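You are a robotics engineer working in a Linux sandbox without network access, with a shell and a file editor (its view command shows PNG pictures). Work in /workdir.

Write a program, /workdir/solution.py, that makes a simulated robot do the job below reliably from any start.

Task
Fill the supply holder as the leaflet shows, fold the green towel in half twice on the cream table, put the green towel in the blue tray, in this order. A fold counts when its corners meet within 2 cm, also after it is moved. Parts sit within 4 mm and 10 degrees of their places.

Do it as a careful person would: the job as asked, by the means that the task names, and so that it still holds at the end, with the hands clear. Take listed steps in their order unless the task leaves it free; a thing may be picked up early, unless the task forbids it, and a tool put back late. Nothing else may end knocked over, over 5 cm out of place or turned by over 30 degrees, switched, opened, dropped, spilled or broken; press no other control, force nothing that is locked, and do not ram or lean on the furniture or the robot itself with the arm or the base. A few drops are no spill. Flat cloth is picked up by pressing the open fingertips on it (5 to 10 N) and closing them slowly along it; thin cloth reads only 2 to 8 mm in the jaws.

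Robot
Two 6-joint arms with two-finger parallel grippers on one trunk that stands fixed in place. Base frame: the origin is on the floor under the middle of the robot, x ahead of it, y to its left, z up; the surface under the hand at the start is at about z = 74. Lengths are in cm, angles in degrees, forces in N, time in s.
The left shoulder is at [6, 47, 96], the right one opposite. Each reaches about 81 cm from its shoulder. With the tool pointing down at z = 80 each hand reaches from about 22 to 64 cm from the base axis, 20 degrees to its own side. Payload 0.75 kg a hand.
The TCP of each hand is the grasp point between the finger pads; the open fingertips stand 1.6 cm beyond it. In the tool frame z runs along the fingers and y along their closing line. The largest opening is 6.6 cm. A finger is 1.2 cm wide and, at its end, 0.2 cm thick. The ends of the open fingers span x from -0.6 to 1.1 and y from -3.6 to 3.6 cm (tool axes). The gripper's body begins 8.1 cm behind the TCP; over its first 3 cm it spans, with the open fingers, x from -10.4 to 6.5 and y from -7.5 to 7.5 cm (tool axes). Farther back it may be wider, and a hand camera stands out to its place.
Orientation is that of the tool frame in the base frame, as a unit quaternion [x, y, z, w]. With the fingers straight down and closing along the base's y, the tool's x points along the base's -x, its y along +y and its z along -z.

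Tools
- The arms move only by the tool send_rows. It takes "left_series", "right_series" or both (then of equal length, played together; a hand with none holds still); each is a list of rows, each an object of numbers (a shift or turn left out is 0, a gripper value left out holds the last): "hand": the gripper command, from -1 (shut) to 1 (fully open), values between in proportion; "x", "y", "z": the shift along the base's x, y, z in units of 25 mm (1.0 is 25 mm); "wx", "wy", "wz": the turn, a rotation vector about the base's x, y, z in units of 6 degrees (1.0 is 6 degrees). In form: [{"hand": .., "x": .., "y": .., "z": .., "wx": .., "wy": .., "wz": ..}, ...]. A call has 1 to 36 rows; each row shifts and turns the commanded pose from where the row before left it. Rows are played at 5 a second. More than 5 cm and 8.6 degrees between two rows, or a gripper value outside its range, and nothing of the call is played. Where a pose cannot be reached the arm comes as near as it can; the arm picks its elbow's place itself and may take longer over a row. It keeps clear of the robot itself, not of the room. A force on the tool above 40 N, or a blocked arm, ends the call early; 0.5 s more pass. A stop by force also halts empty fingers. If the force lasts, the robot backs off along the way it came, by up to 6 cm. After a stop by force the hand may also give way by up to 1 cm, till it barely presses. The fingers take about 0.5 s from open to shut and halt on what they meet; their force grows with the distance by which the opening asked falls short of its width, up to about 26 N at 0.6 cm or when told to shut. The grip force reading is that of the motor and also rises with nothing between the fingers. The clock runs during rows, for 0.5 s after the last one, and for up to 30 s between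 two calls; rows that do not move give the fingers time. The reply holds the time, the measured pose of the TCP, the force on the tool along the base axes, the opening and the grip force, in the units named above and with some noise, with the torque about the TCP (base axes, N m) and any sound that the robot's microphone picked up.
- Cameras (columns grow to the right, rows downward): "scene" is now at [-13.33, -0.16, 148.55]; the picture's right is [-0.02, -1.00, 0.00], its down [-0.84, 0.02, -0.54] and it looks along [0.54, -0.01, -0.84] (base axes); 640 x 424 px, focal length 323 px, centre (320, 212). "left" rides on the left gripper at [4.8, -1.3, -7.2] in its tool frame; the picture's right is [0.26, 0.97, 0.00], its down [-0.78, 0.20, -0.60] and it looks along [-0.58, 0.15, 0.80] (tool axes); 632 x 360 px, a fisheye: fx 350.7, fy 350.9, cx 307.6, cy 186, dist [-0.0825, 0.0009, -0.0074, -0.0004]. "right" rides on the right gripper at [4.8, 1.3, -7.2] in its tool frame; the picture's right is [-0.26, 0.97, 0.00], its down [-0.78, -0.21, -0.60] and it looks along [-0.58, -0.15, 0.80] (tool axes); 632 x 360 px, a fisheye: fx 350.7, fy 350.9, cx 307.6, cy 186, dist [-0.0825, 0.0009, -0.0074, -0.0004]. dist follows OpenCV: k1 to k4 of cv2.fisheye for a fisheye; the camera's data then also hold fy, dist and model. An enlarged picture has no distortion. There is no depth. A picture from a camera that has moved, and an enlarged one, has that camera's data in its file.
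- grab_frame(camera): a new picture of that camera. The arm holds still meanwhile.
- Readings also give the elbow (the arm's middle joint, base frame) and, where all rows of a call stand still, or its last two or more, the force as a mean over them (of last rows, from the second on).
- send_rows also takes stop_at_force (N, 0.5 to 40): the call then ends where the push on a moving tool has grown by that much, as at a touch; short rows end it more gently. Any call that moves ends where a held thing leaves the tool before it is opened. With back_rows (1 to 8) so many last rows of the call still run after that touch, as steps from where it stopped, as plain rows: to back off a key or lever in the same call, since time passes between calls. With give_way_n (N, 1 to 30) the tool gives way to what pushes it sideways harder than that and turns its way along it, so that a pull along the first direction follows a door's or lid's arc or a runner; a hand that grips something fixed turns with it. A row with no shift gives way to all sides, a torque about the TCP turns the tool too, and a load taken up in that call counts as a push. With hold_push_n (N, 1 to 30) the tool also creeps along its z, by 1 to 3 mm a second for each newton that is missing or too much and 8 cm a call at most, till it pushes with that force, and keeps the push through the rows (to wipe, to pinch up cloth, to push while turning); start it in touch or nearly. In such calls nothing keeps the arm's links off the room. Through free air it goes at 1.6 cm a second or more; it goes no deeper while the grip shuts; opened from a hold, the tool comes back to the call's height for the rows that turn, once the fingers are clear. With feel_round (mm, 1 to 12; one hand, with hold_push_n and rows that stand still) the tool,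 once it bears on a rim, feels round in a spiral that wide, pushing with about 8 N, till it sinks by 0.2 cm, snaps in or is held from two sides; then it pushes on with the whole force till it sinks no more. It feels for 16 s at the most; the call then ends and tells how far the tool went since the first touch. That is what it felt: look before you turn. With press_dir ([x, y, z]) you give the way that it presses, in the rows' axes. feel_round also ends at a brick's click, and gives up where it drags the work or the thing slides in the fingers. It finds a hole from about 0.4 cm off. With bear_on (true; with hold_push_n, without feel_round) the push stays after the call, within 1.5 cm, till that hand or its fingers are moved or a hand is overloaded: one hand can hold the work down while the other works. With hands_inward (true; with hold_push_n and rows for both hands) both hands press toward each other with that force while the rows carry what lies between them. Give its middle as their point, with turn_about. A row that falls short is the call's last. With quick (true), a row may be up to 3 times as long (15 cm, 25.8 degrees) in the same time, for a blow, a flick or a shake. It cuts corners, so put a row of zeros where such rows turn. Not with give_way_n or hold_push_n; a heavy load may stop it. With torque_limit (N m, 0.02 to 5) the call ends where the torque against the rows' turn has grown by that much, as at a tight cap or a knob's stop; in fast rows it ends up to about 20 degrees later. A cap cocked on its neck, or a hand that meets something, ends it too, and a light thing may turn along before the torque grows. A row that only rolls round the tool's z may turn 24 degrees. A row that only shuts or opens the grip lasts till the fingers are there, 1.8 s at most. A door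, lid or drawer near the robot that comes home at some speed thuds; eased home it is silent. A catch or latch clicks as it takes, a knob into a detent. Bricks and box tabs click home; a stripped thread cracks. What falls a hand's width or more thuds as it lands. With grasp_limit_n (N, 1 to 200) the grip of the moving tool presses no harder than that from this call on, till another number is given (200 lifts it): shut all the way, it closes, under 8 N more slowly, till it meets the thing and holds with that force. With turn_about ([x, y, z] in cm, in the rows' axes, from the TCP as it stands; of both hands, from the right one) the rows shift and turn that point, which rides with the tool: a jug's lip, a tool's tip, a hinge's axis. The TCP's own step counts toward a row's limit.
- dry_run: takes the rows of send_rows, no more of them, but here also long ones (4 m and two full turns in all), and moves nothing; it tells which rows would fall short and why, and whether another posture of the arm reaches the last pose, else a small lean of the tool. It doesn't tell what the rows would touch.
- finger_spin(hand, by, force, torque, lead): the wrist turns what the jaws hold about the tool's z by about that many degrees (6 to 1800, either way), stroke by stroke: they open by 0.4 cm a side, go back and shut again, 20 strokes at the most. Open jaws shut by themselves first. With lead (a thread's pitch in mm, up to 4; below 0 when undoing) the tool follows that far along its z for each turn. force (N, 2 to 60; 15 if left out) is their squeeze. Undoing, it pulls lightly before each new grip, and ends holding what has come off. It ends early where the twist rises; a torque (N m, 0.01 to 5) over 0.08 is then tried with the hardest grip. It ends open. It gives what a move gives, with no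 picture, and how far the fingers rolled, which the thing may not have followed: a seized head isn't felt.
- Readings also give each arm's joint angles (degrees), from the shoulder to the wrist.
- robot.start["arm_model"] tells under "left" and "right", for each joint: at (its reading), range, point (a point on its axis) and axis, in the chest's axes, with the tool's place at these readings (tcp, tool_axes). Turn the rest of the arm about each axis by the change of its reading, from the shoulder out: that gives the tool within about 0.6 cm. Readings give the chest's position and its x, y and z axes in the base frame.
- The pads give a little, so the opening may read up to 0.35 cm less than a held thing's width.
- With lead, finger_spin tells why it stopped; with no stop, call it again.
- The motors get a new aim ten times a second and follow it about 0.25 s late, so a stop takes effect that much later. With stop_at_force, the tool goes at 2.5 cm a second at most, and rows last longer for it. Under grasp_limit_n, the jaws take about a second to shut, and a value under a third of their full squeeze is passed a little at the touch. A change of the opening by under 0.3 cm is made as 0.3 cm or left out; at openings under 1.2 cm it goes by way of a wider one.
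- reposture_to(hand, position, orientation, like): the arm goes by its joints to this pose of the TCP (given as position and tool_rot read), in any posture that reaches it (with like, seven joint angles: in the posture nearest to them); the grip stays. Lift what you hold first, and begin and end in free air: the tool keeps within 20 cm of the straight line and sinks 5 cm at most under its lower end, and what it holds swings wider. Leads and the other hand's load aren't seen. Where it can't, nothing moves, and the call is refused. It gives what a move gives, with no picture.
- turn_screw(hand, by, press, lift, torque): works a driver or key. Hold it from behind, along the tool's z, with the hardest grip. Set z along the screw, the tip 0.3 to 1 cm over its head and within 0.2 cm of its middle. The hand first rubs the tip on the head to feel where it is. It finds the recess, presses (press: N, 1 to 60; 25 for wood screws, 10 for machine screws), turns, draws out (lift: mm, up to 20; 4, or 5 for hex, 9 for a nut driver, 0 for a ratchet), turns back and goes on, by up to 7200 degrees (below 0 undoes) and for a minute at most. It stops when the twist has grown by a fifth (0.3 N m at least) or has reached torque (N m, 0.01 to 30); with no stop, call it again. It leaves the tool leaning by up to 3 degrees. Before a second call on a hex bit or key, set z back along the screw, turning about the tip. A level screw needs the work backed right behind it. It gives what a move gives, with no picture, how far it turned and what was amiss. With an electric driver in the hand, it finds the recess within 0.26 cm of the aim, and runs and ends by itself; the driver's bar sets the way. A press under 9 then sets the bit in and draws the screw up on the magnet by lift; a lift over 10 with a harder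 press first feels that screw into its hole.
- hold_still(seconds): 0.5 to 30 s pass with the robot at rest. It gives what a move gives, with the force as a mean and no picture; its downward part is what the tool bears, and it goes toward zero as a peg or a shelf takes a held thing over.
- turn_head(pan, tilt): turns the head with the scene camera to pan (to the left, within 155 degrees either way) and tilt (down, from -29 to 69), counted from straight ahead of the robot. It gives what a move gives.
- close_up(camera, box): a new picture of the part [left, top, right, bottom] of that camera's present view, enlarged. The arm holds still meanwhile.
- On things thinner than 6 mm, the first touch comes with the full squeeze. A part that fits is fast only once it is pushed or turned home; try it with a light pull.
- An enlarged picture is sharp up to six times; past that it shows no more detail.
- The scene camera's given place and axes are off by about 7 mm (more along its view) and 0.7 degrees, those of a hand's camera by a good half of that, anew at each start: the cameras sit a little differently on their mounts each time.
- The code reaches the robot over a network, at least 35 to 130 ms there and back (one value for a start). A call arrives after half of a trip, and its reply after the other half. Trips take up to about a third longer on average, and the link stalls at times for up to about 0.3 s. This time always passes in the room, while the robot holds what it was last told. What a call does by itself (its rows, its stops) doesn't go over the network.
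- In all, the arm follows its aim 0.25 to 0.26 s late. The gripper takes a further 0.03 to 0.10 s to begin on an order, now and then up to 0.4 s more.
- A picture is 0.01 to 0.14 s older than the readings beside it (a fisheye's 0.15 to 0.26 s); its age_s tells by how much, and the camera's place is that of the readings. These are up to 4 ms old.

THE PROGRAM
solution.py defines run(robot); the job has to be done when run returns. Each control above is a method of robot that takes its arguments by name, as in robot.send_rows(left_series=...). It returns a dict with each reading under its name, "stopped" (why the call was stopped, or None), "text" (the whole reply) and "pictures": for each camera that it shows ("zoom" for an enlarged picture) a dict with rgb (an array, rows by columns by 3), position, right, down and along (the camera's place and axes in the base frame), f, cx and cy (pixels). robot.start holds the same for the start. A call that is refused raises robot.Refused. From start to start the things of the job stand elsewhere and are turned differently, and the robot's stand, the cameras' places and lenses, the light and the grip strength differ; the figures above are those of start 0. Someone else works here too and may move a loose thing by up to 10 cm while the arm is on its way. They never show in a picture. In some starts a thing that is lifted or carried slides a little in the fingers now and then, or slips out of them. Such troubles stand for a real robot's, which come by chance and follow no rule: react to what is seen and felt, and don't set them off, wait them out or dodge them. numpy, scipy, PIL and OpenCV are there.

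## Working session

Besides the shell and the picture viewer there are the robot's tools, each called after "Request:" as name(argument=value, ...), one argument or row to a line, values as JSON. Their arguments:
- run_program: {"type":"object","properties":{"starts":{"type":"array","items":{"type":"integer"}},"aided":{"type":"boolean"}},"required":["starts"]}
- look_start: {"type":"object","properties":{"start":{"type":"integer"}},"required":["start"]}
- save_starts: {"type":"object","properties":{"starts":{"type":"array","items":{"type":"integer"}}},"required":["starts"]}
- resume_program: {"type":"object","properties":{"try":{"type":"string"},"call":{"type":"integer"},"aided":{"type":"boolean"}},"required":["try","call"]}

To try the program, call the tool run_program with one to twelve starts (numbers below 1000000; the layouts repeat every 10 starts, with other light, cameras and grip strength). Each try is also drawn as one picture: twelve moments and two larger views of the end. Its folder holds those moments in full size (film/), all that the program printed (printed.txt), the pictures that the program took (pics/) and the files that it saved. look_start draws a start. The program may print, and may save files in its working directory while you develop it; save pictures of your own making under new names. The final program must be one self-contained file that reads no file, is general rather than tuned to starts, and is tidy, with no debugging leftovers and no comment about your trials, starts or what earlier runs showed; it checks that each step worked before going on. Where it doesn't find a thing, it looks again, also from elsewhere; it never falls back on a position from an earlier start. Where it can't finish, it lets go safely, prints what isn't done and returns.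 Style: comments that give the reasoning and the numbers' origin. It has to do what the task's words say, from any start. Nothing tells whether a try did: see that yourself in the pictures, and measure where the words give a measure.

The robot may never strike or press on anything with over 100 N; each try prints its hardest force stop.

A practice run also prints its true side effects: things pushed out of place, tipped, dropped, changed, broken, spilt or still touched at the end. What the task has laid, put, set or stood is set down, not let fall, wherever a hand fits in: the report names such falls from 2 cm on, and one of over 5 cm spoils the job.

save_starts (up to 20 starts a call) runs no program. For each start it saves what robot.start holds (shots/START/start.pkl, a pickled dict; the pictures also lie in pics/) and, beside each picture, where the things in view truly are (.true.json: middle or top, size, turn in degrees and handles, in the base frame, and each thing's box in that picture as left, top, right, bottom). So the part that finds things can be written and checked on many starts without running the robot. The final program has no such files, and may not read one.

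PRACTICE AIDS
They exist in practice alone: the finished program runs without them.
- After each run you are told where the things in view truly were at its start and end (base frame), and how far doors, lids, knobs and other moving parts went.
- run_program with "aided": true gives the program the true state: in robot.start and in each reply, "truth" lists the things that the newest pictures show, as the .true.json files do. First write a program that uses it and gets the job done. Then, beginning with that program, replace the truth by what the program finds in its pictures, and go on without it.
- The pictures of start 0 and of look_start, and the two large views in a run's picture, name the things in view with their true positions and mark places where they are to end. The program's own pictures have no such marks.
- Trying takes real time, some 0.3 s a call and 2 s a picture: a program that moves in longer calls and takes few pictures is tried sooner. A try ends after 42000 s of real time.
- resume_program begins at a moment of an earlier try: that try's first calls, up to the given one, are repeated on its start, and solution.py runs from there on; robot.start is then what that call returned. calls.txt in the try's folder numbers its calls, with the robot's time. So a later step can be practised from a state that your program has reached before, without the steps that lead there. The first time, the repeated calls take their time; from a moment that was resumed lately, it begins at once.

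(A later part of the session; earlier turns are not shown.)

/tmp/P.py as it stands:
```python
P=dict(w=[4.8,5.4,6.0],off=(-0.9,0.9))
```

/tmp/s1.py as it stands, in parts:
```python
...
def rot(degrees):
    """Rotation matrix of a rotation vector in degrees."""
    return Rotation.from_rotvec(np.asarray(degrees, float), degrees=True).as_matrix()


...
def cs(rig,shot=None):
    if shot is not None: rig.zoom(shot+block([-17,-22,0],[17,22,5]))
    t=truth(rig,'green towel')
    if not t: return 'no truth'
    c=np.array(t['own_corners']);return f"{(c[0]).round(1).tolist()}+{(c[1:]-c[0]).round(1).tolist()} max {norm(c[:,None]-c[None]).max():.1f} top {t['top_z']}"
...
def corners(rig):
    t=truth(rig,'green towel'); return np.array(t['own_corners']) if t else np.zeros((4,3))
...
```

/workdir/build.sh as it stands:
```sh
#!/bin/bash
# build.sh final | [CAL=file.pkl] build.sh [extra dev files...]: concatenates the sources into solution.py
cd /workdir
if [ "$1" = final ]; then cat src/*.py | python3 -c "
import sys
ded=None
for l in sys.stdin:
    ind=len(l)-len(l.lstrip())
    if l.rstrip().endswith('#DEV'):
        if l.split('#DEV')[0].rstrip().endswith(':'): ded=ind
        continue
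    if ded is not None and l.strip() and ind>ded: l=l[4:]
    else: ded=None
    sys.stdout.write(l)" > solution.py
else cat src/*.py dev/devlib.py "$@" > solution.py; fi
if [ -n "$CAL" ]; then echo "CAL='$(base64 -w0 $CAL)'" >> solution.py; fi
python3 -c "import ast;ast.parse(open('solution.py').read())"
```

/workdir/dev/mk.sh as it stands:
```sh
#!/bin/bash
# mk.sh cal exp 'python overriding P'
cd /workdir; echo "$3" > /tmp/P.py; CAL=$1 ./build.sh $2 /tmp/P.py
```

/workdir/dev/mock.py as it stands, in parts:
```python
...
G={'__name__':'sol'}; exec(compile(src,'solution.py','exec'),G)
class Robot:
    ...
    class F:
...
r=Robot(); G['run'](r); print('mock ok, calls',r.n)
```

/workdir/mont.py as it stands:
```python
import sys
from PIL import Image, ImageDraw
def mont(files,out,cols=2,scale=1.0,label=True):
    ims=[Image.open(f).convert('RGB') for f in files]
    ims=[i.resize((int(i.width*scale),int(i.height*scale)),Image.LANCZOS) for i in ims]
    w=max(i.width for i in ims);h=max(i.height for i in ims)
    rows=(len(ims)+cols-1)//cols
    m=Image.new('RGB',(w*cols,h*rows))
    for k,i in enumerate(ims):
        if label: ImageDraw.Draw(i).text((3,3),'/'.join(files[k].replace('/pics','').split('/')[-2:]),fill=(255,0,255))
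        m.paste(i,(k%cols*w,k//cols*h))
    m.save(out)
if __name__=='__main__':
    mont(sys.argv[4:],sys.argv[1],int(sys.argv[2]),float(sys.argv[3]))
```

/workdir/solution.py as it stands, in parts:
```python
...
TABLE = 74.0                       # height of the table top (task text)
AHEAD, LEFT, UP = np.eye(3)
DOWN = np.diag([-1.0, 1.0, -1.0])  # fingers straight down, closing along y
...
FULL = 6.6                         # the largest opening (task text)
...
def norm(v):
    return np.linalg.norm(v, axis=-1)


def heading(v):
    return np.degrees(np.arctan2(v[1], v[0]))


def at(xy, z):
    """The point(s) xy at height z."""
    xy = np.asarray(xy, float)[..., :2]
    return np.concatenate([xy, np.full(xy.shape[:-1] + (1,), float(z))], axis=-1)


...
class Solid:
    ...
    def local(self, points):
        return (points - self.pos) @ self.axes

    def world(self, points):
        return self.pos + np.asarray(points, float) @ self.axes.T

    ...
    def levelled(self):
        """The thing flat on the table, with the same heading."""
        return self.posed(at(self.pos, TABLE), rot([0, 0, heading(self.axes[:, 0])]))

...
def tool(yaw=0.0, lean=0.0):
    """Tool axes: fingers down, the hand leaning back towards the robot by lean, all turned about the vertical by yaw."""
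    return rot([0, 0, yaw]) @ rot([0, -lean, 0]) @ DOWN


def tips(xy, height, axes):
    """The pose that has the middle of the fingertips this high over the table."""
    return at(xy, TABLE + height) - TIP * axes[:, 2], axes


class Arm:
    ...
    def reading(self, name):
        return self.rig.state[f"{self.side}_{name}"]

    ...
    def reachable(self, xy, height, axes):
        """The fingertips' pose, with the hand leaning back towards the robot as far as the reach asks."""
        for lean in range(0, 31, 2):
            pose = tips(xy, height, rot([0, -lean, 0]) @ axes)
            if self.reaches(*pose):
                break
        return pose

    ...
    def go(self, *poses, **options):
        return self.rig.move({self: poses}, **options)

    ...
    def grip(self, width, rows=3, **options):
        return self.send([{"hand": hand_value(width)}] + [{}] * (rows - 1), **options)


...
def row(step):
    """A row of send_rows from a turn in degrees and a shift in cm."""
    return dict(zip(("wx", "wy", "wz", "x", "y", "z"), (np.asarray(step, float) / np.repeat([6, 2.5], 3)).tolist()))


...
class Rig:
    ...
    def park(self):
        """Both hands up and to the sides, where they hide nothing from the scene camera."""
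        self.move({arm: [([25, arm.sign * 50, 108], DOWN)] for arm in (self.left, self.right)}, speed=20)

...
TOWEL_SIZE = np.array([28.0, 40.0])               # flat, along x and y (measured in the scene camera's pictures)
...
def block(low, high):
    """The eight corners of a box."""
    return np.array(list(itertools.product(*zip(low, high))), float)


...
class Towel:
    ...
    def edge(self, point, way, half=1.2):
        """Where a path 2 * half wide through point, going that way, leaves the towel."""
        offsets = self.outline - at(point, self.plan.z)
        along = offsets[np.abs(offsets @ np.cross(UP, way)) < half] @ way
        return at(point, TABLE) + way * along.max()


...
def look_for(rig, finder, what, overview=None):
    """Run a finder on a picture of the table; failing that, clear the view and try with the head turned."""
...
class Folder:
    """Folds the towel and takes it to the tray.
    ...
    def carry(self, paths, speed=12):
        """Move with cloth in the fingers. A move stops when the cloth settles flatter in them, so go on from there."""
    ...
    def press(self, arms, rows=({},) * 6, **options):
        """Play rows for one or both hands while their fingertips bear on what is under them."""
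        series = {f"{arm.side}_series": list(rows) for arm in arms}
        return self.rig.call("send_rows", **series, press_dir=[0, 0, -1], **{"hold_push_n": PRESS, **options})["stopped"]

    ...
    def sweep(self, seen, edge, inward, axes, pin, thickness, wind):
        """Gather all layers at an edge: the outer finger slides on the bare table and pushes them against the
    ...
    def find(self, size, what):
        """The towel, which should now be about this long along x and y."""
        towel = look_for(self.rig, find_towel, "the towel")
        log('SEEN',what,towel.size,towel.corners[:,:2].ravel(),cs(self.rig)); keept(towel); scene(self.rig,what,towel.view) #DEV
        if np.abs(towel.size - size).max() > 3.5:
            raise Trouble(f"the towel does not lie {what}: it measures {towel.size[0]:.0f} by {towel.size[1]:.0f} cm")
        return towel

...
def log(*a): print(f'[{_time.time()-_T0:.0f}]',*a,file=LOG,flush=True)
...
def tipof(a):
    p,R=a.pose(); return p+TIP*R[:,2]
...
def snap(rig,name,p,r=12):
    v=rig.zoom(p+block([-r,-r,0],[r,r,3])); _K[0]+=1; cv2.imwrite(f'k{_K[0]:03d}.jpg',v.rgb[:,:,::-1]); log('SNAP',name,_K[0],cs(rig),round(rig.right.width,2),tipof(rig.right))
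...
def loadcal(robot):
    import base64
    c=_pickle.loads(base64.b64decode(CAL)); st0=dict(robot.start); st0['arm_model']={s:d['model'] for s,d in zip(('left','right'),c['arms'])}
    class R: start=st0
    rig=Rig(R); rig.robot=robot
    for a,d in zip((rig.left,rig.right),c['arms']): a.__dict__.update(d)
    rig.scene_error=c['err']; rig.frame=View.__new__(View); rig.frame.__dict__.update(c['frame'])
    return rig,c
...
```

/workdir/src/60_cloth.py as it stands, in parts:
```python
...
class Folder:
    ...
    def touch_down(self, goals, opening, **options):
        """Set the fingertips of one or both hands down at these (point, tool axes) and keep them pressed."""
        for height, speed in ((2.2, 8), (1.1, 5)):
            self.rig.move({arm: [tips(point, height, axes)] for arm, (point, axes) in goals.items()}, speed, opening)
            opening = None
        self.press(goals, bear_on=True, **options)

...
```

```bash
cd /workdir; cat src/30_calib.py; cat dev/mock.py
```

```text
# ---------------------------------------------------------------- where the hands truly are

def greenness(rgb):
    """How far green exceeds both other colours: about 0.16 on the towel's checks, 0 on table and tray."""
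    c = blur(rgb, 0.7)
    return np.clip((c[..., 1] - np.maximum(c[..., 0], c[..., 2])) / (c.sum(2) + 30), 0, 1)


def finger_mask(arm, view, margin=9):
    """The pixels of a hand picture that the fingers or the lens's dark corners may hide."""
    mask = np.zeros(view.rgb.shape[:2], np.uint8)
    for rings in finger_rings(arm.width):
        uv = view.project(view.tcp + rings @ view.tool.T)
        for near, far in zip(uv, uv[1:]):
            cv2.fillConvexPoly(mask, cv2.convexHull(np.vstack([near, far]).astype(np.int32)), 1)
    pixels = np.dstack(np.meshgrid(np.arange(view.size[0]), np.arange(view.size[1])))
    return cv2.dilate(mask | (norm(pixels - view.centre) > 312), disc(margin))


def find_mount(arm, views):
    """The hand camera's true less given place, from where the open fingertips show; None if they don't.

    The views have different backgrounds, so only the black fingers are dark in all of them.
    """
    view = views[-1]
    tips = view.tcp + np.array([[0.6, s * (arm.width / 2 + 0.06), TIP] for s in (-1, 1)]) @ view.tool.T
    value, seen = np.max([blur(v.rgb, 1.0).max(2) for v in views], axis=0), []
    for tip, side in zip(tips, (-1, 1)):
        expected = view.project(tip)
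        u, v = view.project(tip + view.tool @ [0.0, side * 0.9, -2.6]).astype(int)  # well inside that finger
        dark = (value < 1.4 * np.percentile(value[v - 15:v + 16, u - 15:u + 16], 40) + 20).astype(np.uint8)
        labels = cv2.connectedComponents(dark & cv2.dilate(cv2.morphologyEx(dark, cv2.MORPH_OPEN, disc(4)), disc(4)))[1]
        finger = np.bincount(labels[v - 15:v + 16, u - 15:u + 16].ravel(), minlength=2)[1:].argmax() + 1
        pixels = np.argwhere(labels == finger)[:, ::-1]
        pixels = pixels[norm(pixels - expected) < 55]
        if len(pixels) < 100:
            return None
        outward = unit(view.project(tip + view.tool @ [0.1, -side * 0.04, 0]) - expected)
        seen.append(pixels[np.argsort(pixels @ outward)[-3:]].mean(0))
    fit = least_squares(lambda d: (view.project(tips - view.tool @ d) - seen).ravel(), np.zeros(3))
    return fit.x if np.abs(fit.fun).max() < 3 and norm(fit.x) < 1.8 else None


def match_towel(view, mask, plan, pattern, span):
    """Move a hand camera till its picture of the flat towel matches pattern (greenness on plan).

    All turns up to span degrees are tried, since the checks repeat. Returns (correlation, change).
    """
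    uv = np.dstack(np.meshgrid(np.arange(6, view.size[0] - 6, 4), np.arange(4, view.size[1] - 4, 4))).reshape(-1, 2)
    uv = uv[(mask[uv[:, 1], uv[:, 0]] == 0) & (view.rays(uv)[:, 2] < -0.55)]
    rays, green, tcp = view.rays(uv), greenness(view.rgb), view.tcp

    def standard(values):
        return (values - values.mean(-1, keepdims=True)) / (values.std(-1, keepdims=True) + 1e-6)

    def hits(change, every):
        turn = rot(change[:3])
        origin, d = tcp + turn @ (view.pos - tcp) + change[3:], rays[::every] @ turn.T
        return plan.index(origin + d * (plan.z - origin[2]) / d[:, 2:])

    def refine(change, reference, seen, every):
        def misfit(x):
            return standard(sample(reference, hits(x, every))) - seen

        def slopes(x):  # wide differences: the look-up resolves 1/32 pixel only
            return np.column_stack([(misfit(x + e) - misfit(x - e)) / (2 * e.max())
                                    for e in np.diag([0.1] * 3 + [0.03] * 3)])
        fit = least_squares(misfit, change, slopes, loss="soft_l1", f_scale=0.5, max_nfev=25, x_scale=[3] * 3 + [1] * 3)
        return 1 - np.mean(fit.fun ** 2) / 2, fit.x

    coarse, seen = blur(pattern, 0.35 / plan.cell), standard(sample(blur(green, 4), uv[::5]))
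    shifts = np.array(list(itertools.product(np.arange(-2, 2.1), repeat=2)))
    candidates = []
    for turn in itertools.product(np.arange(-span, span + 0.1, 2), repeat=3):
        scores = standard(sample(coarse, hits(np.r_[turn, 0, 0, 0], 5) + shifts[:, None] / plan.cell)) @ seen
        candidates.append((scores.max(), np.r_[turn, shifts[scores.argmax()], 0]))
    candidates.sort(key=lambda c: -c[0])
    _, best = max((refine(c, coarse, seen, 5) for _, c in candidates[:8]), key=lambda c: c[0])
    return refine(best, blur(pattern, 0.1 / plan.cell), standard(sample(blur(green, 1), uv)), 1)


def sight_towel(arm, towel):
    """Learn the arm's error here from a hand picture of the flat towel. False if the towel doesn't match."""
    view = arm.look()
    check_unmoved(arm.rig, towel.view, towel.outline, "green", "towel")
    score, change = match_towel(view, finger_mask(arm, view), towel.plan, towel.pattern, 3 if arm.sightings else 9)
    if score > 0.8:
        arm.correct(change)
    log('sight',arm.side,round(score,2),change) #DEV
    return score > 0.8


def first_sighting(arm, towel):
    """Find the hand camera's mount and then the arm's error, over the middle of the flat towel."""
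    views = []
    for ahead, aside in ((-7, 2), (-10, 5), (-10, 12), (-5, 8), (-12, 0)):
        arm.go(arm.reachable(towel.middle + [ahead, arm.sign * aside, 0], 14, DOWN), speed=17, opening=FULL)
        if arm.mount is None:
            views.append(arm.look())
            arm.mount = find_mount(arm, views) if len(views) > 1 else None
            log('mount',arm.side,len(views),arm.mount) #DEV
        if arm.mount is not None and sight_towel(arm, towel):
            return
    if not sight_towel(arm, towel):
        raise Setback(f"the {arm.side} hand's camera does not recognise the towel")


def sight_thing(arm, view, thing, span, others=()):
    """Learn the arm's error here, up to about span cm, from a fixed thing's edges in a hand picture."""
    mask = finger_mask(arm, view)
    start = rough_shift(view, thing, span, others, mask)
    spread = np.array([1.5, 1.5, 1.5, 0.5, 0.5, 0.4]) * span
    change, share = align(view, thing, spread, (12, 8, 5, 3, 2, 2), view.tcp, start, others, mask)
    log(' thing',type(thing).__name__,change,round(share,2),len(seen_edges(view,thing,others,mask)[0])) #DEV
    keep(view,[thing.moved(change,view.tcp)]+list(others[-1:]),others[:-1],mask) #DEV
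    if share > 0.4:
        arm.correct(-change)
    return share > 0.4


def check_unmoved(rig, before, points, colour, name):
    """Someone else may have moved the thing round these points since the scene picture before was taken.
    Its colour then shows where there was none; a hand that is now in the way only hides some of it."""
    plan = Plan(points.min(0) - 2.5, points.max(0) + 2.5, 0.2, TABLE)
    now = rig.zoom(block(plan.points[0, 0], plan.points[-1, -1]))
    was = cv2.dilate(plan.draw(before, colour_map(before, colour)), disc(2)) > 0.1
    new = (plan.draw(now, colour_map(now, colour)) > 0.7) & ~was & before.inside(before.project(plan.points))
    log('  new',name,round(new.sum()*plan.cell**2,1)) #DEV
    if new.sum() * plan.cell ** 2 > 8:
        raise Setback(f"the {name} has been moved")
"""Smoke test of solution.py's cloth steps with a kinematic dummy robot (no physics)."""
import pickle,os,copy,sys,numpy as np
from scipy.spatial.transform import Rotation as Ro
src=open('/workdir/solution.py').read(); start=pickle.load(open('/workdir/shots/1/start.pkl','rb'))
os.makedirs('/tmp/mock',exist_ok=True); os.chdir('/tmp/mock')
G={'__name__':'sol'}; exec(compile(src,'solution.py','exec'),G)
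class Robot:
    class Refused(Exception): pass
    def __init__(s):
        s.start=start; s.st={k:copy.deepcopy(v) for k,v in start.items() if k!='pictures'}; s.n=0
        s.st['truth']=[dict(name='green towel',own_corners=np.zeros((4,3)).tolist(),top_z=75,lies_open=1),dict(name='blue tray',centre=[45,-33,75])]
    def reply(s,**k): s.n+=1; return dict(s.st,stopped=None,text='',**k)
    def send_rows(s,left_series=None,right_series=None,**o):
        for side,rows in (('left',left_series),('right',right_series)):
            if rows is None: continue
            assert 1<=len(rows)<=36,len(rows)
            for r in rows:
                d=np.array([r.get(k,0) for k in 'xyz'])*2.5; w=np.array([r.get(k,0) for k in('wx','wy','wz')])*6
                assert np.isfinite(d).all() and np.linalg.norm(d)<=5 and np.linalg.norm(w)<=8.6,(d,w)
                s.st[side+'_position']=(s.st[side+'_position']+d).tolist()
                s.st[side+'_tool_rot']=(Ro.from_rotvec(np.radians(w))*Ro.from_quat(s.st[side+'_tool_rot'])).as_quat().tolist()
                if 'hand' in r: assert -1<=r['hand']<=1; s.st[side+'_grip_width']=max(0.6,(r['hand']+1)*3.3)
        return s.reply()
    def dry_run(s,**k): return s.reply()
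    def hold_still(s,**k): return s.reply()
    def turn_head(s,**k): return s.reply()
    def grab_frame(s,camera): return s.reply(pictures={camera:start['pictures'][camera]})
    def close_up(s,camera,box): return s.reply(pictures={'zoom':start['pictures'][camera]})
real=G['Folder'].find
G['Folder'].find=lambda self,size,what,*a,**k: G['look_for'](self.rig,G['find_towel'],'towel')
G['sight_towel']=G['sight_thing']=lambda *a,**k: True
G['first_sighting']=G['check_unmoved']=lambda *a,**k: None
G['Arm'].rows=lambda self,steps:[G['row'](s) for s in steps]
G['Folder'].check_stowed=lambda s: None
def survey(rig):
    rig.aim_head(0,55); ov=rig.zoom(G['OVERVIEW']); tray=G['look_for'](rig,G['find_tray'],'tray')
    class F:
        def __init__(s): s.arm,s.rig=rig.left,rig
        def calibrate(s): pass
        def fill(s): pass
    return F(),G['Folder'](rig,30,tray)
G['survey']=survey
r=Robot(); G['run'](r); print('mock ok, calls',r.n)
```

```bash
cd /workdir; ls runs/080_start330/pics | sed -n 20,45p | tr '\n' ' '; cat dev/recm2.py | head -30; python3 mont.py /tmp/m.png 2 0.9 runs/080_start330/pics/*124*.png runs/080_start330/pics/*125*.png 2>&1 | tail -1
```

```text
011_zoom.png 015_left.json 015_left.png 018_left.json 018_left.png 020_left.json 020_left.png 021_zoom.json 021_zoom.png 024_zoom.json 024_zoom.png 025_zoom.json 025_zoom.png 029_right.json 029_right.png 032_right.json 032_right.png 034_right.json 034_right.png 035_zoom.json 035_zoom.png 039_right.json 039_right.png 040_zoom.json 040_zoom.png 043_right.json import pickle,sys,cv2,numpy as np
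# recm2.py out cols scale run:idx ...
out,cols,sc=sys.argv[1],int(sys.argv[2]),float(sys.argv[3]); ims=[]
for a in sys.argv[4:]:
    n,st,i=a.split(':'); r=pickle.load(open(f'runs/{n}_start{st}/rec.pkl','rb'))[int(i)]
    im=r['view']['rgb'][:,50:582,::-1].copy(); cv2.putText(im,f"{n} {st} {r['name']} {r['width']:.2f}",(100,20),0,.7,(255,0,255),2)
    ims.append(cv2.resize(im,None,fx=sc,fy=sc,interpolation=cv2.INTER_AREA))
ims+=[ims[0]*0]*(-len(ims)%cols)
cv2.imwrite(out,np.vstack([np.hstack(ims[i:i+cols]) for i in range(0,len(ims),cols)]))
FileNotFoundError: [Errno 2] No such file or directory: 'runs/080_start330/pics/*124*.png'
```

```bash
cd /workdir; ls runs/080_start330/pics | grep png | tr '\n' ' '; cat mont.py
```

```text
000_left.png 000_right.png 000_scene.png 005_scene.png 006_zoom.png 007_zoom.png 008_zoom.png 009_zoom.png 010_zoom.png 011_zoom.png 015_left.png 018_left.png 020_left.png 021_zoom.png 024_zoom.png 025_zoom.png 029_right.png 032_right.png 034_right.png 035_zoom.png 039_right.png 040_zoom.png 043_right.png 044_zoom.png 048_left.png 049_zoom.png 051_right.png 052_zoom.png 062_zoom.png 064_zoom.png 074_zoom.png 075_zoom.png 098_zoom.png 099_zoom.png 103_zoom.png 109_right.png 112_right.png 120_zoom.png 122_zoom.png 123_zoom.png 127_zoom.png 129_right.png 131_right.png 135_zoom.png 140_right.png 145_zoom.png 146_zoom.png 147_zoom.png 148_zoom.png 152_right.png 153_zoom.png 156_right.png 157_zoom.png 159_zoom.png 160_zoom.png 163_zoom.png 168_right.png 172_right.png 175_zoom.png 176_right.png 182_right.png 185_right.png 186_zoom.png 190_right.png 193_right.png 195_zoom.png 199_right.png 205_right.png 208_right.png 211_zoom.png 212_zoom.png 213_zoom.png 214_zoom.png 215_zoom.png 216_zoom.png import sys
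from PIL import Image, ImageDraw
def mont(files,out,cols=2,scale=1.0,label=True):
    ims=[Image.open(f).convert('RGB') for f in files]
    ims=[i.resize((int(i.width*scale),int(i.height*scale)),Image.LANCZOS) for i in ims]
    w=max(i.width for i in ims);h=max(i.height for i in ims)
    rows=(len(ims)+cols-1)//cols
    m=Image.new('RGB',(w*cols,h*rows))
    for k,i in enumerate(ims):
        if label: ImageDraw.Draw(i).text((3,3),'/'.join(files[k].replace('/pics','').split('/')[-2:]),fill=(255,0,255))
        m.paste(i,(k%cols*w,k//cols*h))
    m.save(out)
if __name__=='__main__':
    mont(sys.argv[4:],sys.argv[1],int(sys.argv[2]),float(sys.argv[3]))
```

```bash
cd /workdir; python3 mont.py /tmp/m.png 2 1 runs/080_start330/pics/146_zoom.png runs/080_start330/pics/148_zoom.png
cat > dev/exp50.py <<'EOF'
# resume experiment: closed-end grip, low drag crosswise into the tray
def slide(F,pack,shift,turn):
    arm=F.rig.right; ahead,left=pack.axes.T[:2]
    spot=at(pack.middle+3*left,TABLE); axes=arm.reachable(spot,0,tool(heading(ahead)))[1]
    arm.go(tips(spot,7,axes),speed=17,opening=FULL)
    for h,s in ((3.2,8),(1.6,5)): arm.go(tips(spot,h,axes),speed=s)
    F.press([arm],hold_push_n=8,bear_on=True); F.press([arm],hold_push_n=8,bear_on=True,give_way_n=3)
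    n=int(max(4,norm(shift)/0.6))
    F.press([arm],[row(np.r_[0,0,turn,shift]/n)]*n+[{}],hold_push_n=8,bear_on=True)
    log('slid',tipof(arm)-spot,arm.reading('force'),F.rig.state['stopped'])
    tcp,axes=arm.pose(); arm.go((tcp+8*UP,axes),([32,-38,98],DOWN),speed=17)
def lowdrag(F):
    rig=F.rig; arm=rig.right
    tray=look_for(rig,find_tray,'tray').levelled(); way,side=tray.axes.T[:2]
    pack=F.find(TOWEL_SIZE/2,'folded twice')
    arm.go(([32,-38,98],DOWN),speed=17)
    if P['slide']:
        slide(F,pack,at((tray.pos[0]+P['u']-pack.middle[0],-7-pack.middle[1]),0),-heading(pack.axes[:,0]))
        pack=F.find(TOWEL_SIZE/2,'folded twice')
    ahead,left=pack.axes.T[:2]
    end=pack.edge(pack.middle+P['off']*ahead,-left)
    F.sweep(pack,end,left,arm.reachable(end,0,tool(heading(ahead)))[1],P['pin'],P['thick'],P['wind'])
    start=tipof(arm); u=np.clip(tray.local(start)[0],-4,4)
    def pose(v,z): return arm.reachable(tray.world([u,v,0]),z,tool(heading(way)))
    box=tray.pos+block([-14,-12,0],[14,32,6])
    F.carry({arm:[tips(start-1.5*left,P['z']-1,tool(heading(ahead))),pose(11,P['z'])]},speed=8); snap(rig,'lifted',start,17)
    F.carry({arm:[pose(1,P['z'])]},speed=10); snap(rig,'mid',tray.pos+8*LEFT,17)
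    F.carry({arm:[pose(-9,P['z']-1)]},speed=10); snap(rig,'in',tray.pos,17)
    F.carry({arm:[pose(-7,4.5),pose(-6.3,2.5)]},speed=6); snap(rig,'low',tray.pos,17)
    arm.grip(2.5,rows=3); tcp,axes=arm.pose(); arm.go((tcp+9*UP,axes),speed=12); rig.park(); snap(rig,'END',tray.pos,15)
def run(robot):
    rig,c=loadcal(robot); F=Folder.__new__(Folder); F.rig,F.arms,F.near=rig,(rig.left,rig.right),c['edge']+2
    lowdrag(F)
EOF
dev/mk.sh runs/080_start330/cal.pkl dev/exp50.py "P=dict(slide=1,u=-2,off=0,pin=4.5,thick=0.5,wind=0.8,z=7.5)"; python3 - <<'EOF'
src=open('/workdir/solution.py').read()
import ast; ast.parse(src); print('ok')
EOF
cat > dev/mock2.py <<'EOF'
# smoke test for resume experiments
import re
s=open('/workdir/dev/mock.py').read().replace("r=Robot(); G['run'](r)","r=Robot(); r.start=dict(r.start); G['run'](r)")
exec(s)
EOF
python3 dev/mock.py 2>&1 | tail -3
```

```text
ok
mock ok, calls 35
```

View /tmp/m.png

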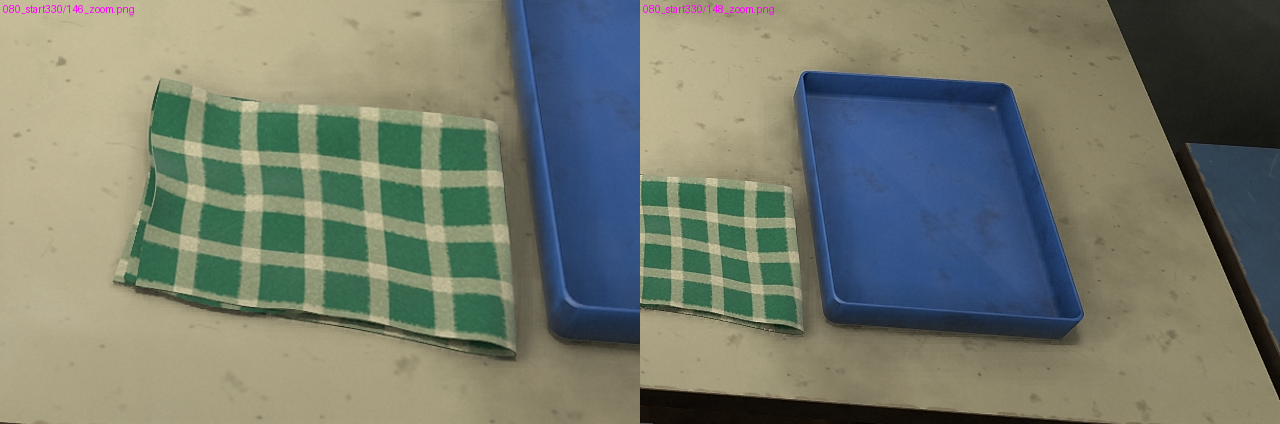

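Request:
resume_program(
  try="runs/080_start330",
  call=122,
  aided=true,
)

```text
start 330: the program ran to its end; ended at 206 s after 36 calls; force stops 0; side effects: none; picture: runs/081_start330/film.png
truly, at the start (base frame, cm): green wire spool middle [43.4, 43.2, 75.5], turned -92.0 degrees; red wire spool middle [40.3, 54.5, 75.5], turned -176.0 degrees; black wire spool middle [36.3, 27.5, 75.5], turned -26.0 degrees; glue bottle middle [49.8, 50.3, 77.9], turned -51.0 degrees; blue fuse jar middle [36.3, 34.7, 76.1], turned -118.0 degrees; yellow grease pot middle [34.6, 42.6, 75.6], turned 12.0 degrees; green towel middle [42.1, 2.2, 74.1], its own corners [[26.1, 21.8, 74.1], [29.5, -18.2, 74.1], [57.2, -16.9, 74.1], [53.8, 23.1, 74.1]], 100% lying open; cream table top [60.0, 1.5, 74.0], turned -90.0 degrees; towel tray top [45.0, -33.0, 74.4], turned -90.0 degrees; leaflet middle [75.4, 29.7, 87.3], turned -102.0 degrees; blue tray middle [45.0, -33.0, 75.7], turned -90.0 degrees
truly, at the end (base frame, cm): green wire spool middle [43.4, 43.2, 75.5], turned -92.0 degrees; red wire spool middle [40.3, 54.5, 75.5], turned -176.0 degrees; black wire spool middle [36.3, 27.5, 75.5], turned -26.0 degrees; glue bottle middle [49.8, 50.3, 77.9], turned -51.0 degrees; blue fuse jar middle [36.3, 34.7, 76.1], turned -118.0 degrees; yellow grease pot middle [34.6, 42.6, 75.6], turned 12.0 degrees; green towel middle [44.8, -35.2, 75.3], its own corners [[39.3, -24.6, 74.5], [39.6, -25.4, 74.8], [38.0, -27.8, 75.2], [39.0, -26.2, 74.5]], 24% lying open; cream table top [60.0, 1.5, 74.0], turned -90.0 degrees; towel tray top [45.0, -33.0, 74.4], turned -90.0 degrees; blue tray middle [45.0, -33.0, 75.7], turned -90.0 degrees
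```

```bash
cd /workdir; cut -c1-210 runs/081_start330/log.txt; python3 mont.py /tmp/m.png 3 0.7 runs/081_start330/k*.jpg
```

```text
[1250] SEEN folded twice [14.99 20.46] [ 34.9  -0.1  32.2 -21.   47.6 -20.9  49.   -2.2] [33.6, -0.3, 74.2]+[[0.1, -0.5, 0.3], [-0.4, -1.2, 0.4], [0.0, -1.4, -0.1]] max 1.4 top 76.6
[1392] slid [3.44 4.16 0.62] [-7.6, -7.9, 8.4] None
[1421] SEEN folded twice [15.06 20.5 ] [ 37.6   3.2  37.4 -17.9  52.  -16.7  51.9   2.7] [36.3, 3.0, 74.2]+[[0.1, -0.5, 0.3], [-0.2, -1.2, 0.4], [0.2, -1.4, -0.1]] max 1.4 top 76.6
[1433]   new towel 0.0
[1480]   level [(array([ 45.01, -15.62,  74.51]), array([ 4.93, -0.54, -0.18]), [-6.2, -5.9, 16.8], [-0.43, 0.16, -0.02])]
[1480]   SW level w 5.21 tilt 4.9 in 4.58 out -0.61 F 5.9 16.8 T 0.43
[1482] REC level 0 5.21 [36.3, 3.0, 74.2]+[[0.1, -0.5, 0.3], [-0.2, -1.2, 0.4], [0.2, -1.4, -0.1]] max 1.4 top 76.6
[1539]   shut [(array([ 45.89, -12.39,  74.45]), 1.06, array([ 9.62, -1.35, -0.63]))]
[1539]   SW end w 1.06 tilt 9.6 in 5.74 out 4.69 F 7.5 17.2 T -0.16
[1542] REC shut 1 1.06 [37.1, 4.5, 74.2]+[[0.1, -0.6, 0.3], [-0.4, -1.6, 0.5], [0.2, -1.4, -0.1]] max 1.7 top 77.4
[1576]   carried [(array([-1.08,  0.24, -1.39]), 0.9)] None
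[1578] SNAP lifted 3 [38.2, -4.5, 74.2]+[[0.0, -0.6, 0.3], [-0.9, -2.1, 0.5], [0.0, -1.4, -0.1]] max 2.3 top 81.6 0.9 [ 44.85 -21.79  80.12]
[1603]   carried [(array([ 0.1 , -0.03,  0.11]), 0.9)] None
[1605] SNAP mid 4 [39.1, -14.3, 74.2]+[[0.4, -0.7, 0.2], [-1.0, -2.9, 0.4], [0.0, -1.4, -0.1]] max 3.1 top 83.3 0.9 [ 46.15 -32.01  81.61]
[1628]   carried [(array([-0.02,  0.25,  0.3 ]), 0.9)] None
[1630] SNAP in 5 [39.3, -24.6, 74.5]+[[0.3, -0.8, 0.3], [-1.2, -3.2, 0.7], [-0.3, -1.6, 0.0]] max 3.5 top 82.5 0.9 [ 46.14 -41.74  80.8 ]
[1651]   carried [(array([ 0.16, -0.37,  0.24]), 0.9)] None
[1653] SNAP low 6 [39.3, -24.6, 74.5]+[[0.3, -0.8, 0.3], [-1.3, -3.1, 0.7], [-0.3, -1.6, 0.0]] max 3.4 top 79.2 0.9 [ 46.29 -39.66  76.74]
[1703] SNAP END 7 [39.3, -24.6, 74.5]+[[0.3, -0.8, 0.3], [-1.3, -3.2, 0.7], [-0.3, -1.6, 0.0]] max 3.5 top 79.3 2.49 [ 25.39 -49.77 107.16]
```

View /tmp/m.png

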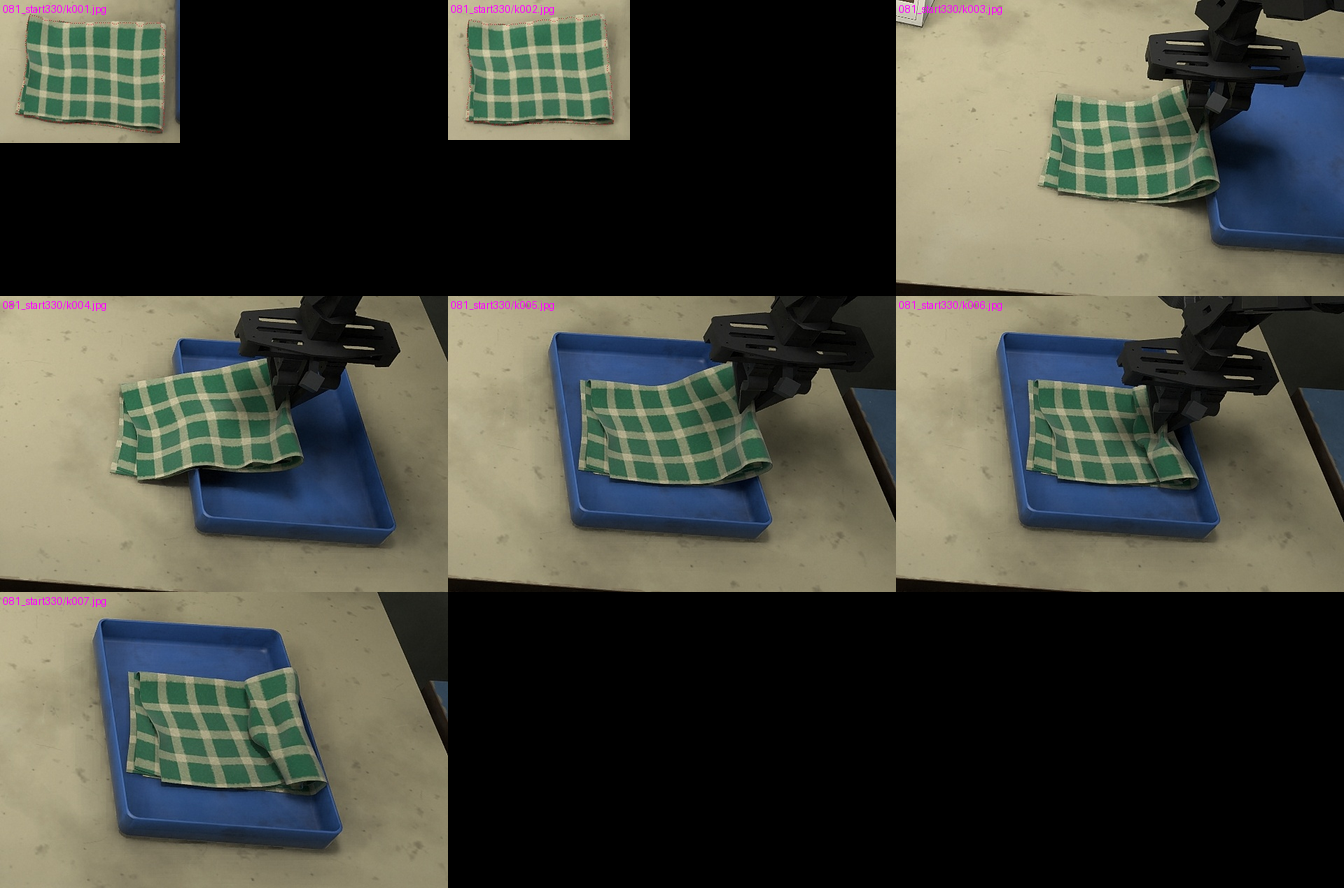

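```bash
cd /workdir
python3 - <<'EOF'
s=open('dev/exp50.py').read()
s=s.replace("def pose(v,z): return arm.reachable(tray.world([u,v,0]),z,tool(heading(way)))","def pose(v,z,l=P['lean']): return arm.reachable(tray.world([u,v,0]),z,rot([-l,0,0])@tool(heading(way)))")
s=s.replace("tips(start-1.5*left,P['z']-1,tool(heading(ahead)))","tips(start-0.5*left,2.5,rot([-P['lean']/2,0,0])@tool(heading(ahead))),tips(start-2*left,P['z']-0.5,rot([-P['lean'],0,0])@tool(heading(ahead)))")
s=s.replace("pose(-9,P['z']-1)","pose(-9.5,P['z']-0.5)").replace("[pose(-7,4.5),pose(-6.3,2.5)]","[pose(-8,4.5,20)]")
open('dev/exp50.py','w').write(s)
EOF
dev/mk.sh runs/080_start330/cal.pkl dev/exp50.py "P=dict(slide=1,u=-2,off=0,pin=4.0,thick=0.5,wind=0.3,z=6.5,lean=40)"; python3 dev/mock.py | tail -1
```

```text
mock ok, calls 35
```

Request:
resume_program(
  try="runs/080_start330",
  call=122,
  aided=true,
)

```text
start 330: the program ran to its end; ended at 207 s after 37 calls; force stops 1, the hardest at 42 N; side effects: none; picture: runs/082_start330/film.png
truly, at the start (base frame, cm): green wire spool middle [43.4, 43.2, 75.5], turned -92.0 degrees; red wire spool middle [40.3, 54.5, 75.5], turned -176.0 degrees; black wire spool middle [36.3, 27.5, 75.5], turned -26.0 degrees; glue bottle middle [49.8, 50.3, 77.9], turned -51.0 degrees; blue fuse jar middle [36.3, 34.7, 76.1], turned -118.0 degrees; yellow grease pot middle [34.6, 42.6, 75.6], turned 12.0 degrees; green towel middle [42.1, 2.2, 74.1], its own corners [[26.1, 21.8, 74.1], [29.5, -18.2, 74.1], [57.2, -16.9, 74.1], [53.8, 23.1, 74.1]], 100% lying open; cream table top [60.0, 1.5, 74.0], turned -90.0 degrees; towel tray top [45.0, -33.0, 74.4], turned -90.0 degrees; leaflet middle [75.4, 29.7, 87.3],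 turned -102.0 degrees; blue tray middle [45.0, -33.0, 75.7], turned -90.0 degrees
truly, at the end (base frame, cm): green wire spool middle [43.4, 43.2, 75.5], turned -92.0 degrees; red wire spool middle [40.3, 54.5, 75.5], turned -176.0 degrees; black wire spool middle [36.3, 27.5, 75.5], turned -26.0 degrees; glue bottle middle [49.8, 50.3, 77.9], turned -51.0 degrees; blue fuse jar middle [36.3, 34.7, 76.1], turned -118.0 degrees; yellow grease pot middle [34.6, 42.6, 75.6], turned 12.0 degrees; green towel middle [44.6, -36.2, 75.4], its own corners [[38.9, -26.1, 74.6], [38.7, -26.7, 74.9], [38.0, -28.1, 75.3], [38.8, -27.5, 74.5]], 23% lying open; cream table top [60.0, 1.5, 74.0], turned -90.0 degrees; towel tray top [45.0, -33.0, 74.4], turned -90.0 degrees; blue tray middle [45.0, -33.0, 75.7], turned -90.0 degrees
```

```bash
cd /workdir; grep -E "SNAP|REC|SW|shut" runs/082_start330/log.txt | cut -c1-190; python3 mont.py /tmp/m.png 3 0.7 runs/082_start330/k00[3-9].jpg
```

```text
[232]   SW level w 4.73 tilt 5.8 in 4.17 out -0.54 F 6.1 19.9 T 0.5
[234] REC level 0 4.73 [36.1, 2.9, 74.2]+[[0.1, -0.5, 0.3], [-0.3, -1.2, 0.5], [0.2, -1.4, -0.1]] max 1.4 top 76.6
[290]   shut [(array([ 46.21, -15.29,  74.45]), 0.92, array([ 7.8 , -0.39, -0.99]))]
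[290]   SW end w 0.92 tilt 7.8 in 2.73 out 1.82 F 4.9 16.7 T -0.05
[292] REC shut 1 0.92 [36.5, 2.0, 74.2]+[[0.1, -0.7, 0.3], [-0.3, -1.9, 0.5], [0.2, -1.4, -0.1]] max 2.0 top 77.4
[341] SNAP lifted 3 [37.1, -4.7, 74.2]+[[0.1, -0.8, 0.3], [-0.4, -2.0, 0.4], [0.1, -1.5, -0.1]] max 2.1 top 80.7 0.62 [ 45.51 -21.33  79.2 ]
[372] SNAP mid 4 [39.0, -15.7, 74.1]+[[0.0, -0.7, 0.2], [-0.7, -1.9, 0.5], [0.0, -1.4, 0.0]] max 2.1 top 82.3 0.62 [ 46.44 -32.13  80.69]
[403] SNAP in 5 [38.9, -26.1, 74.6]+[[-0.2, -0.7, 0.3], [-0.9, -2.0, 0.7], [-0.1, -1.5, -0.1]] max 2.3 top 81.6 0.62 [ 46.56 -42.25  80.37]
[427] SNAP low 6 [38.9, -26.1, 74.6]+[[-0.2, -0.6, 0.3], [-0.9, -2.0, 0.7], [-0.1, -1.4, -0.1]] max 2.3 top 80.1 0.64 [ 46.41 -41.02  78.53]
[477] SNAP END 7 [38.9, -26.1, 74.6]+[[-0.2, -0.6, 0.3], [-0.9, -2.0, 0.7], [-0.1, -1.4, -0.1]] max 2.3 top 80.2 2.55 [ 25.28 -49.77 107.14]
```

View /tmp/m.png

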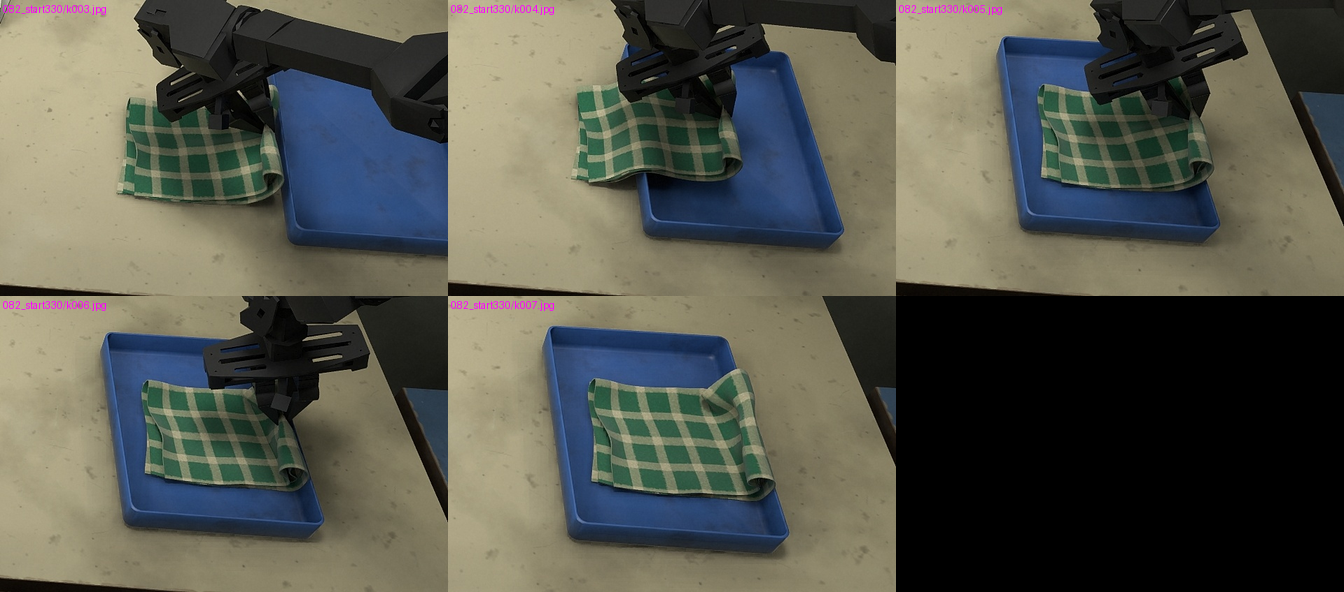

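```bash
cd /workdir; grep -E "carried|slid|closing" runs/082_start330/log.txt | cut -c1-190; python3 - <<'EOF'
s=open('dev/exp50.py').read()
s=s.replace("    F.sweep(pack,end","""    guide,leaning=rig.left,rot([-20,0,0])@DOWN; spot=at(pack.corners[0]+2.5*ahead-3.5*left,TABLE)
    if P['hold']:
        guide.go(([32,38,98],DOWN),tips(spot,12,leaning),tips(spot,5,leaning),speed=17,opening=0)
        F.touch_down({guide:(spot,leaning)},None,hold_push_n=8); log('held',cs(rig))
    F.sweep(pack,end""")
s=s.replace("    start=tipof(arm);","""    if P['hold']:
        guide.go(tips(spot,5,leaning),tips(spot+10*LEFT,14,leaning),([32,38,98],DOWN),speed=17); snap(rig,'freed',pack.middle,15)
    start=tipof(arm);""")
s=s.replace("tips(start-0.5*left,2.5,rot([-P['lean']/2,0,0])@tool(heading(ahead)))","tips(start,2.5,rot([-12,0,0])@tool(heading(ahead))),tips(start-0.5*left,4.5,rot([-P['lean']*.7,0,0])@tool(heading(ahead)))")
s=s.replace("pose(-9.5,P['z']-0.5)","pose(-8.3,P['z']-0.5)").replace("[pose(-8,4.5,20)]","[pose(-6.8,3.5,15)]")
open('dev/exp50.py','w').write(s)
EOF
dev/mk.sh runs/080_start330/cal.pkl dev/exp50.py "P=dict(slide=1,u=-2,off=-1,pin=4.0,thick=0.5,wind=0.7,z=6.5,lean=40,hold=1)"; python3 dev/mock.py | tail -1
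```

```text
[149] slid [3.49 4.13 0.62] [-7.3, -7.7, 8.3] None
[254]   closing stopped in row 5 (right hand): the force on the tool passed  [2.24]
[339]   carried [(array([-0.73,  0.69, -1.32]), 0.62)] None
[370]   carried [(array([ 0.09, -0.15,  0.21]), 0.62)] None
[401]   carried [(array([0.1 , 0.24, 0.37]), 0.62)] None
[424]   carried [(array([-0.01, -0.02,  0.03]), 0.64)] None
mock ok, calls 41
```

Request:
resume_program(
  try="runs/080_start330",
  call=122,
  aided=true,
)

```text
start 330: the program ran to its end; ended at 219 s after 42 calls; force stops 0; side effects: none; picture: runs/083_start330/film.png
truly, at the start (base frame, cm): green wire spool middle [43.4, 43.2, 75.5], turned -92.0 degrees; red wire spool middle [40.3, 54.5, 75.5], turned -176.0 degrees; black wire spool middle [36.3, 27.5, 75.5], turned -26.0 degrees; glue bottle middle [49.8, 50.3, 77.9], turned -51.0 degrees; blue fuse jar middle [36.3, 34.7, 76.1], turned -118.0 degrees; yellow grease pot middle [34.6, 42.6, 75.6], turned 12.0 degrees; green towel middle [42.1, 2.2, 74.1], its own corners [[26.1, 21.8, 74.1], [29.5, -18.2, 74.1], [57.2, -16.9, 74.1], [53.8, 23.1, 74.1]], 100% lying open; cream table top [60.0, 1.5, 74.0], turned -90.0 degrees; towel tray top [45.0, -33.0, 74.4], turned -90.0 degrees; leaflet middle [75.4, 29.7, 87.3], turned -102.0 degrees; blue tray middle [45.0, -33.0, 75.7], turned -90.0 degrees
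truly, at the end (base frame, cm): green wire spool middle [43.4, 43.2, 75.5], turned -92.0 degrees; red wire spool middle [40.3, 54.5, 75.5], turned -176.0 degrees; black wire spool middle [36.3, 27.5, 75.5], turned -26.0 degrees; glue bottle middle [49.8, 50.3, 77.9], turned -51.0 degrees; blue fuse jar middle [36.3, 34.7, 76.1], turned -118.0 degrees; yellow grease pot middle [34.6, 42.6, 75.6], turned 12.0 degrees; green towel middle [43.1, -34.9, 75.2], its own corners [[36.4, -25.2, 74.5], [36.1, -25.6, 74.8], [35.5, -26.9, 75.5], [36.3, -27.0, 74.5]], 25% lying open; cream table top [60.0, 1.5, 74.0], turned -90.0 degrees; towel tray top [45.0, -33.0, 74.4], turned -90.0 degrees; blue tray middle [45.0, -33.0, 75.7], turned -90.0 degrees
```

```bash
cd /workdir; grep -E "SNAP|REC|SW|shut|held|carried" runs/083_start330/log.txt | cut -c1-190; python3 mont.py /tmp/m.png 3 0.7 runs/083_start330/k00[3-9].jpg
```

```text
[236] held [36.6, 2.6, 74.4]+[[0.1, -0.6, 0.3], [-0.3, -1.3, 0.4], [0.1, -1.3, -0.3]] max 1.4 top 76.6
[359]   SW level w 4.7 tilt 5.8 in 3.99 out -0.69 F 5.4 16.2 T 0.44
[362] REC level 0 4.7 [36.6, 2.6, 74.4]+[[0.1, -0.6, 0.3], [-0.3, -1.3, 0.3], [0.1, -1.4, -0.3]] max 1.4 top 76.6
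[420]   shut [(array([ 44.79, -13.46,  74.48]), 0.87, array([ 9.25, -0.81, -0.44]))]
[420]   SW end w 0.87 tilt 9.2 in 4.76 out 3.9 F 6.7 16.2 T -0.13
[425] REC shut 1 0.87 [36.6, 2.5, 74.4]+[[0.1, -0.5, 0.3], [-0.2, -1.2, 0.5], [0.1, -1.3, -0.3]] max 1.3 top 77.4
[483] SNAP freed 3 [36.0, 3.0, 74.2]+[[0.1, -0.5, 0.3], [-0.2, -1.2, 0.8], [0.2, -1.3, -0.1]] max 1.5 top 77.4 0.87 [ 44.79 -13.41  74.48]
[547]   carried [(array([-0.65,  0.53, -1.27]), 0.31)] None
[550] SNAP lifted 4 [35.3, -6.1, 74.2]+[[0.2, -0.5, 0.3], [-0.4, -1.4, 0.8], [0.2, -1.4, -0.1]] max 1.7 top 80.6 0.31 [ 44.19 -21.51  79.25]
[585]   carried [(array([ 0.14, -0.07,  0.38]), 0.31)] None
[588] SNAP mid 5 [36.6, -16.9, 74.1]+[[0.1, -0.5, 0.2], [-0.7, -1.6, 0.6], [0.2, -1.6, 0.0]] max 1.8 top 82.2 0.31 [ 45.09 -32.07  80.88]
[620]   carried [(array([-0.2 ,  0.32, -0.01]), 0.31)] None
[623] SNAP in 6 [36.4, -25.5, 74.5]+[[-0.2, -0.4, 0.3], [-0.9, -1.7, 1.0], [-0.1, -1.8, 0.0]] max 2.2 top 81.2 0.31 [ 44.83 -40.98  79.98]
[653]   carried [(array([ 0.15, -0.01,  0.17]), 0.31)] None
[657] SNAP low 7 [36.4, -25.2, 74.5]+[[-0.3, -0.5, 0.3], [-0.9, -1.8, 1.0], [-0.1, -1.8, 0.0]] max 2.2 top 79.2 0.31 [ 45.17 -39.83  77.68]
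[711] SNAP END 8 [36.4, -25.2, 74.5]+[[-0.3, -0.4, 0.3], [-0.9, -1.7, 1.0], [-0.1, -1.8, 0.0]] max 2.2 top 78.9 2.52 [ 25.04 -50.07 107.24]
```

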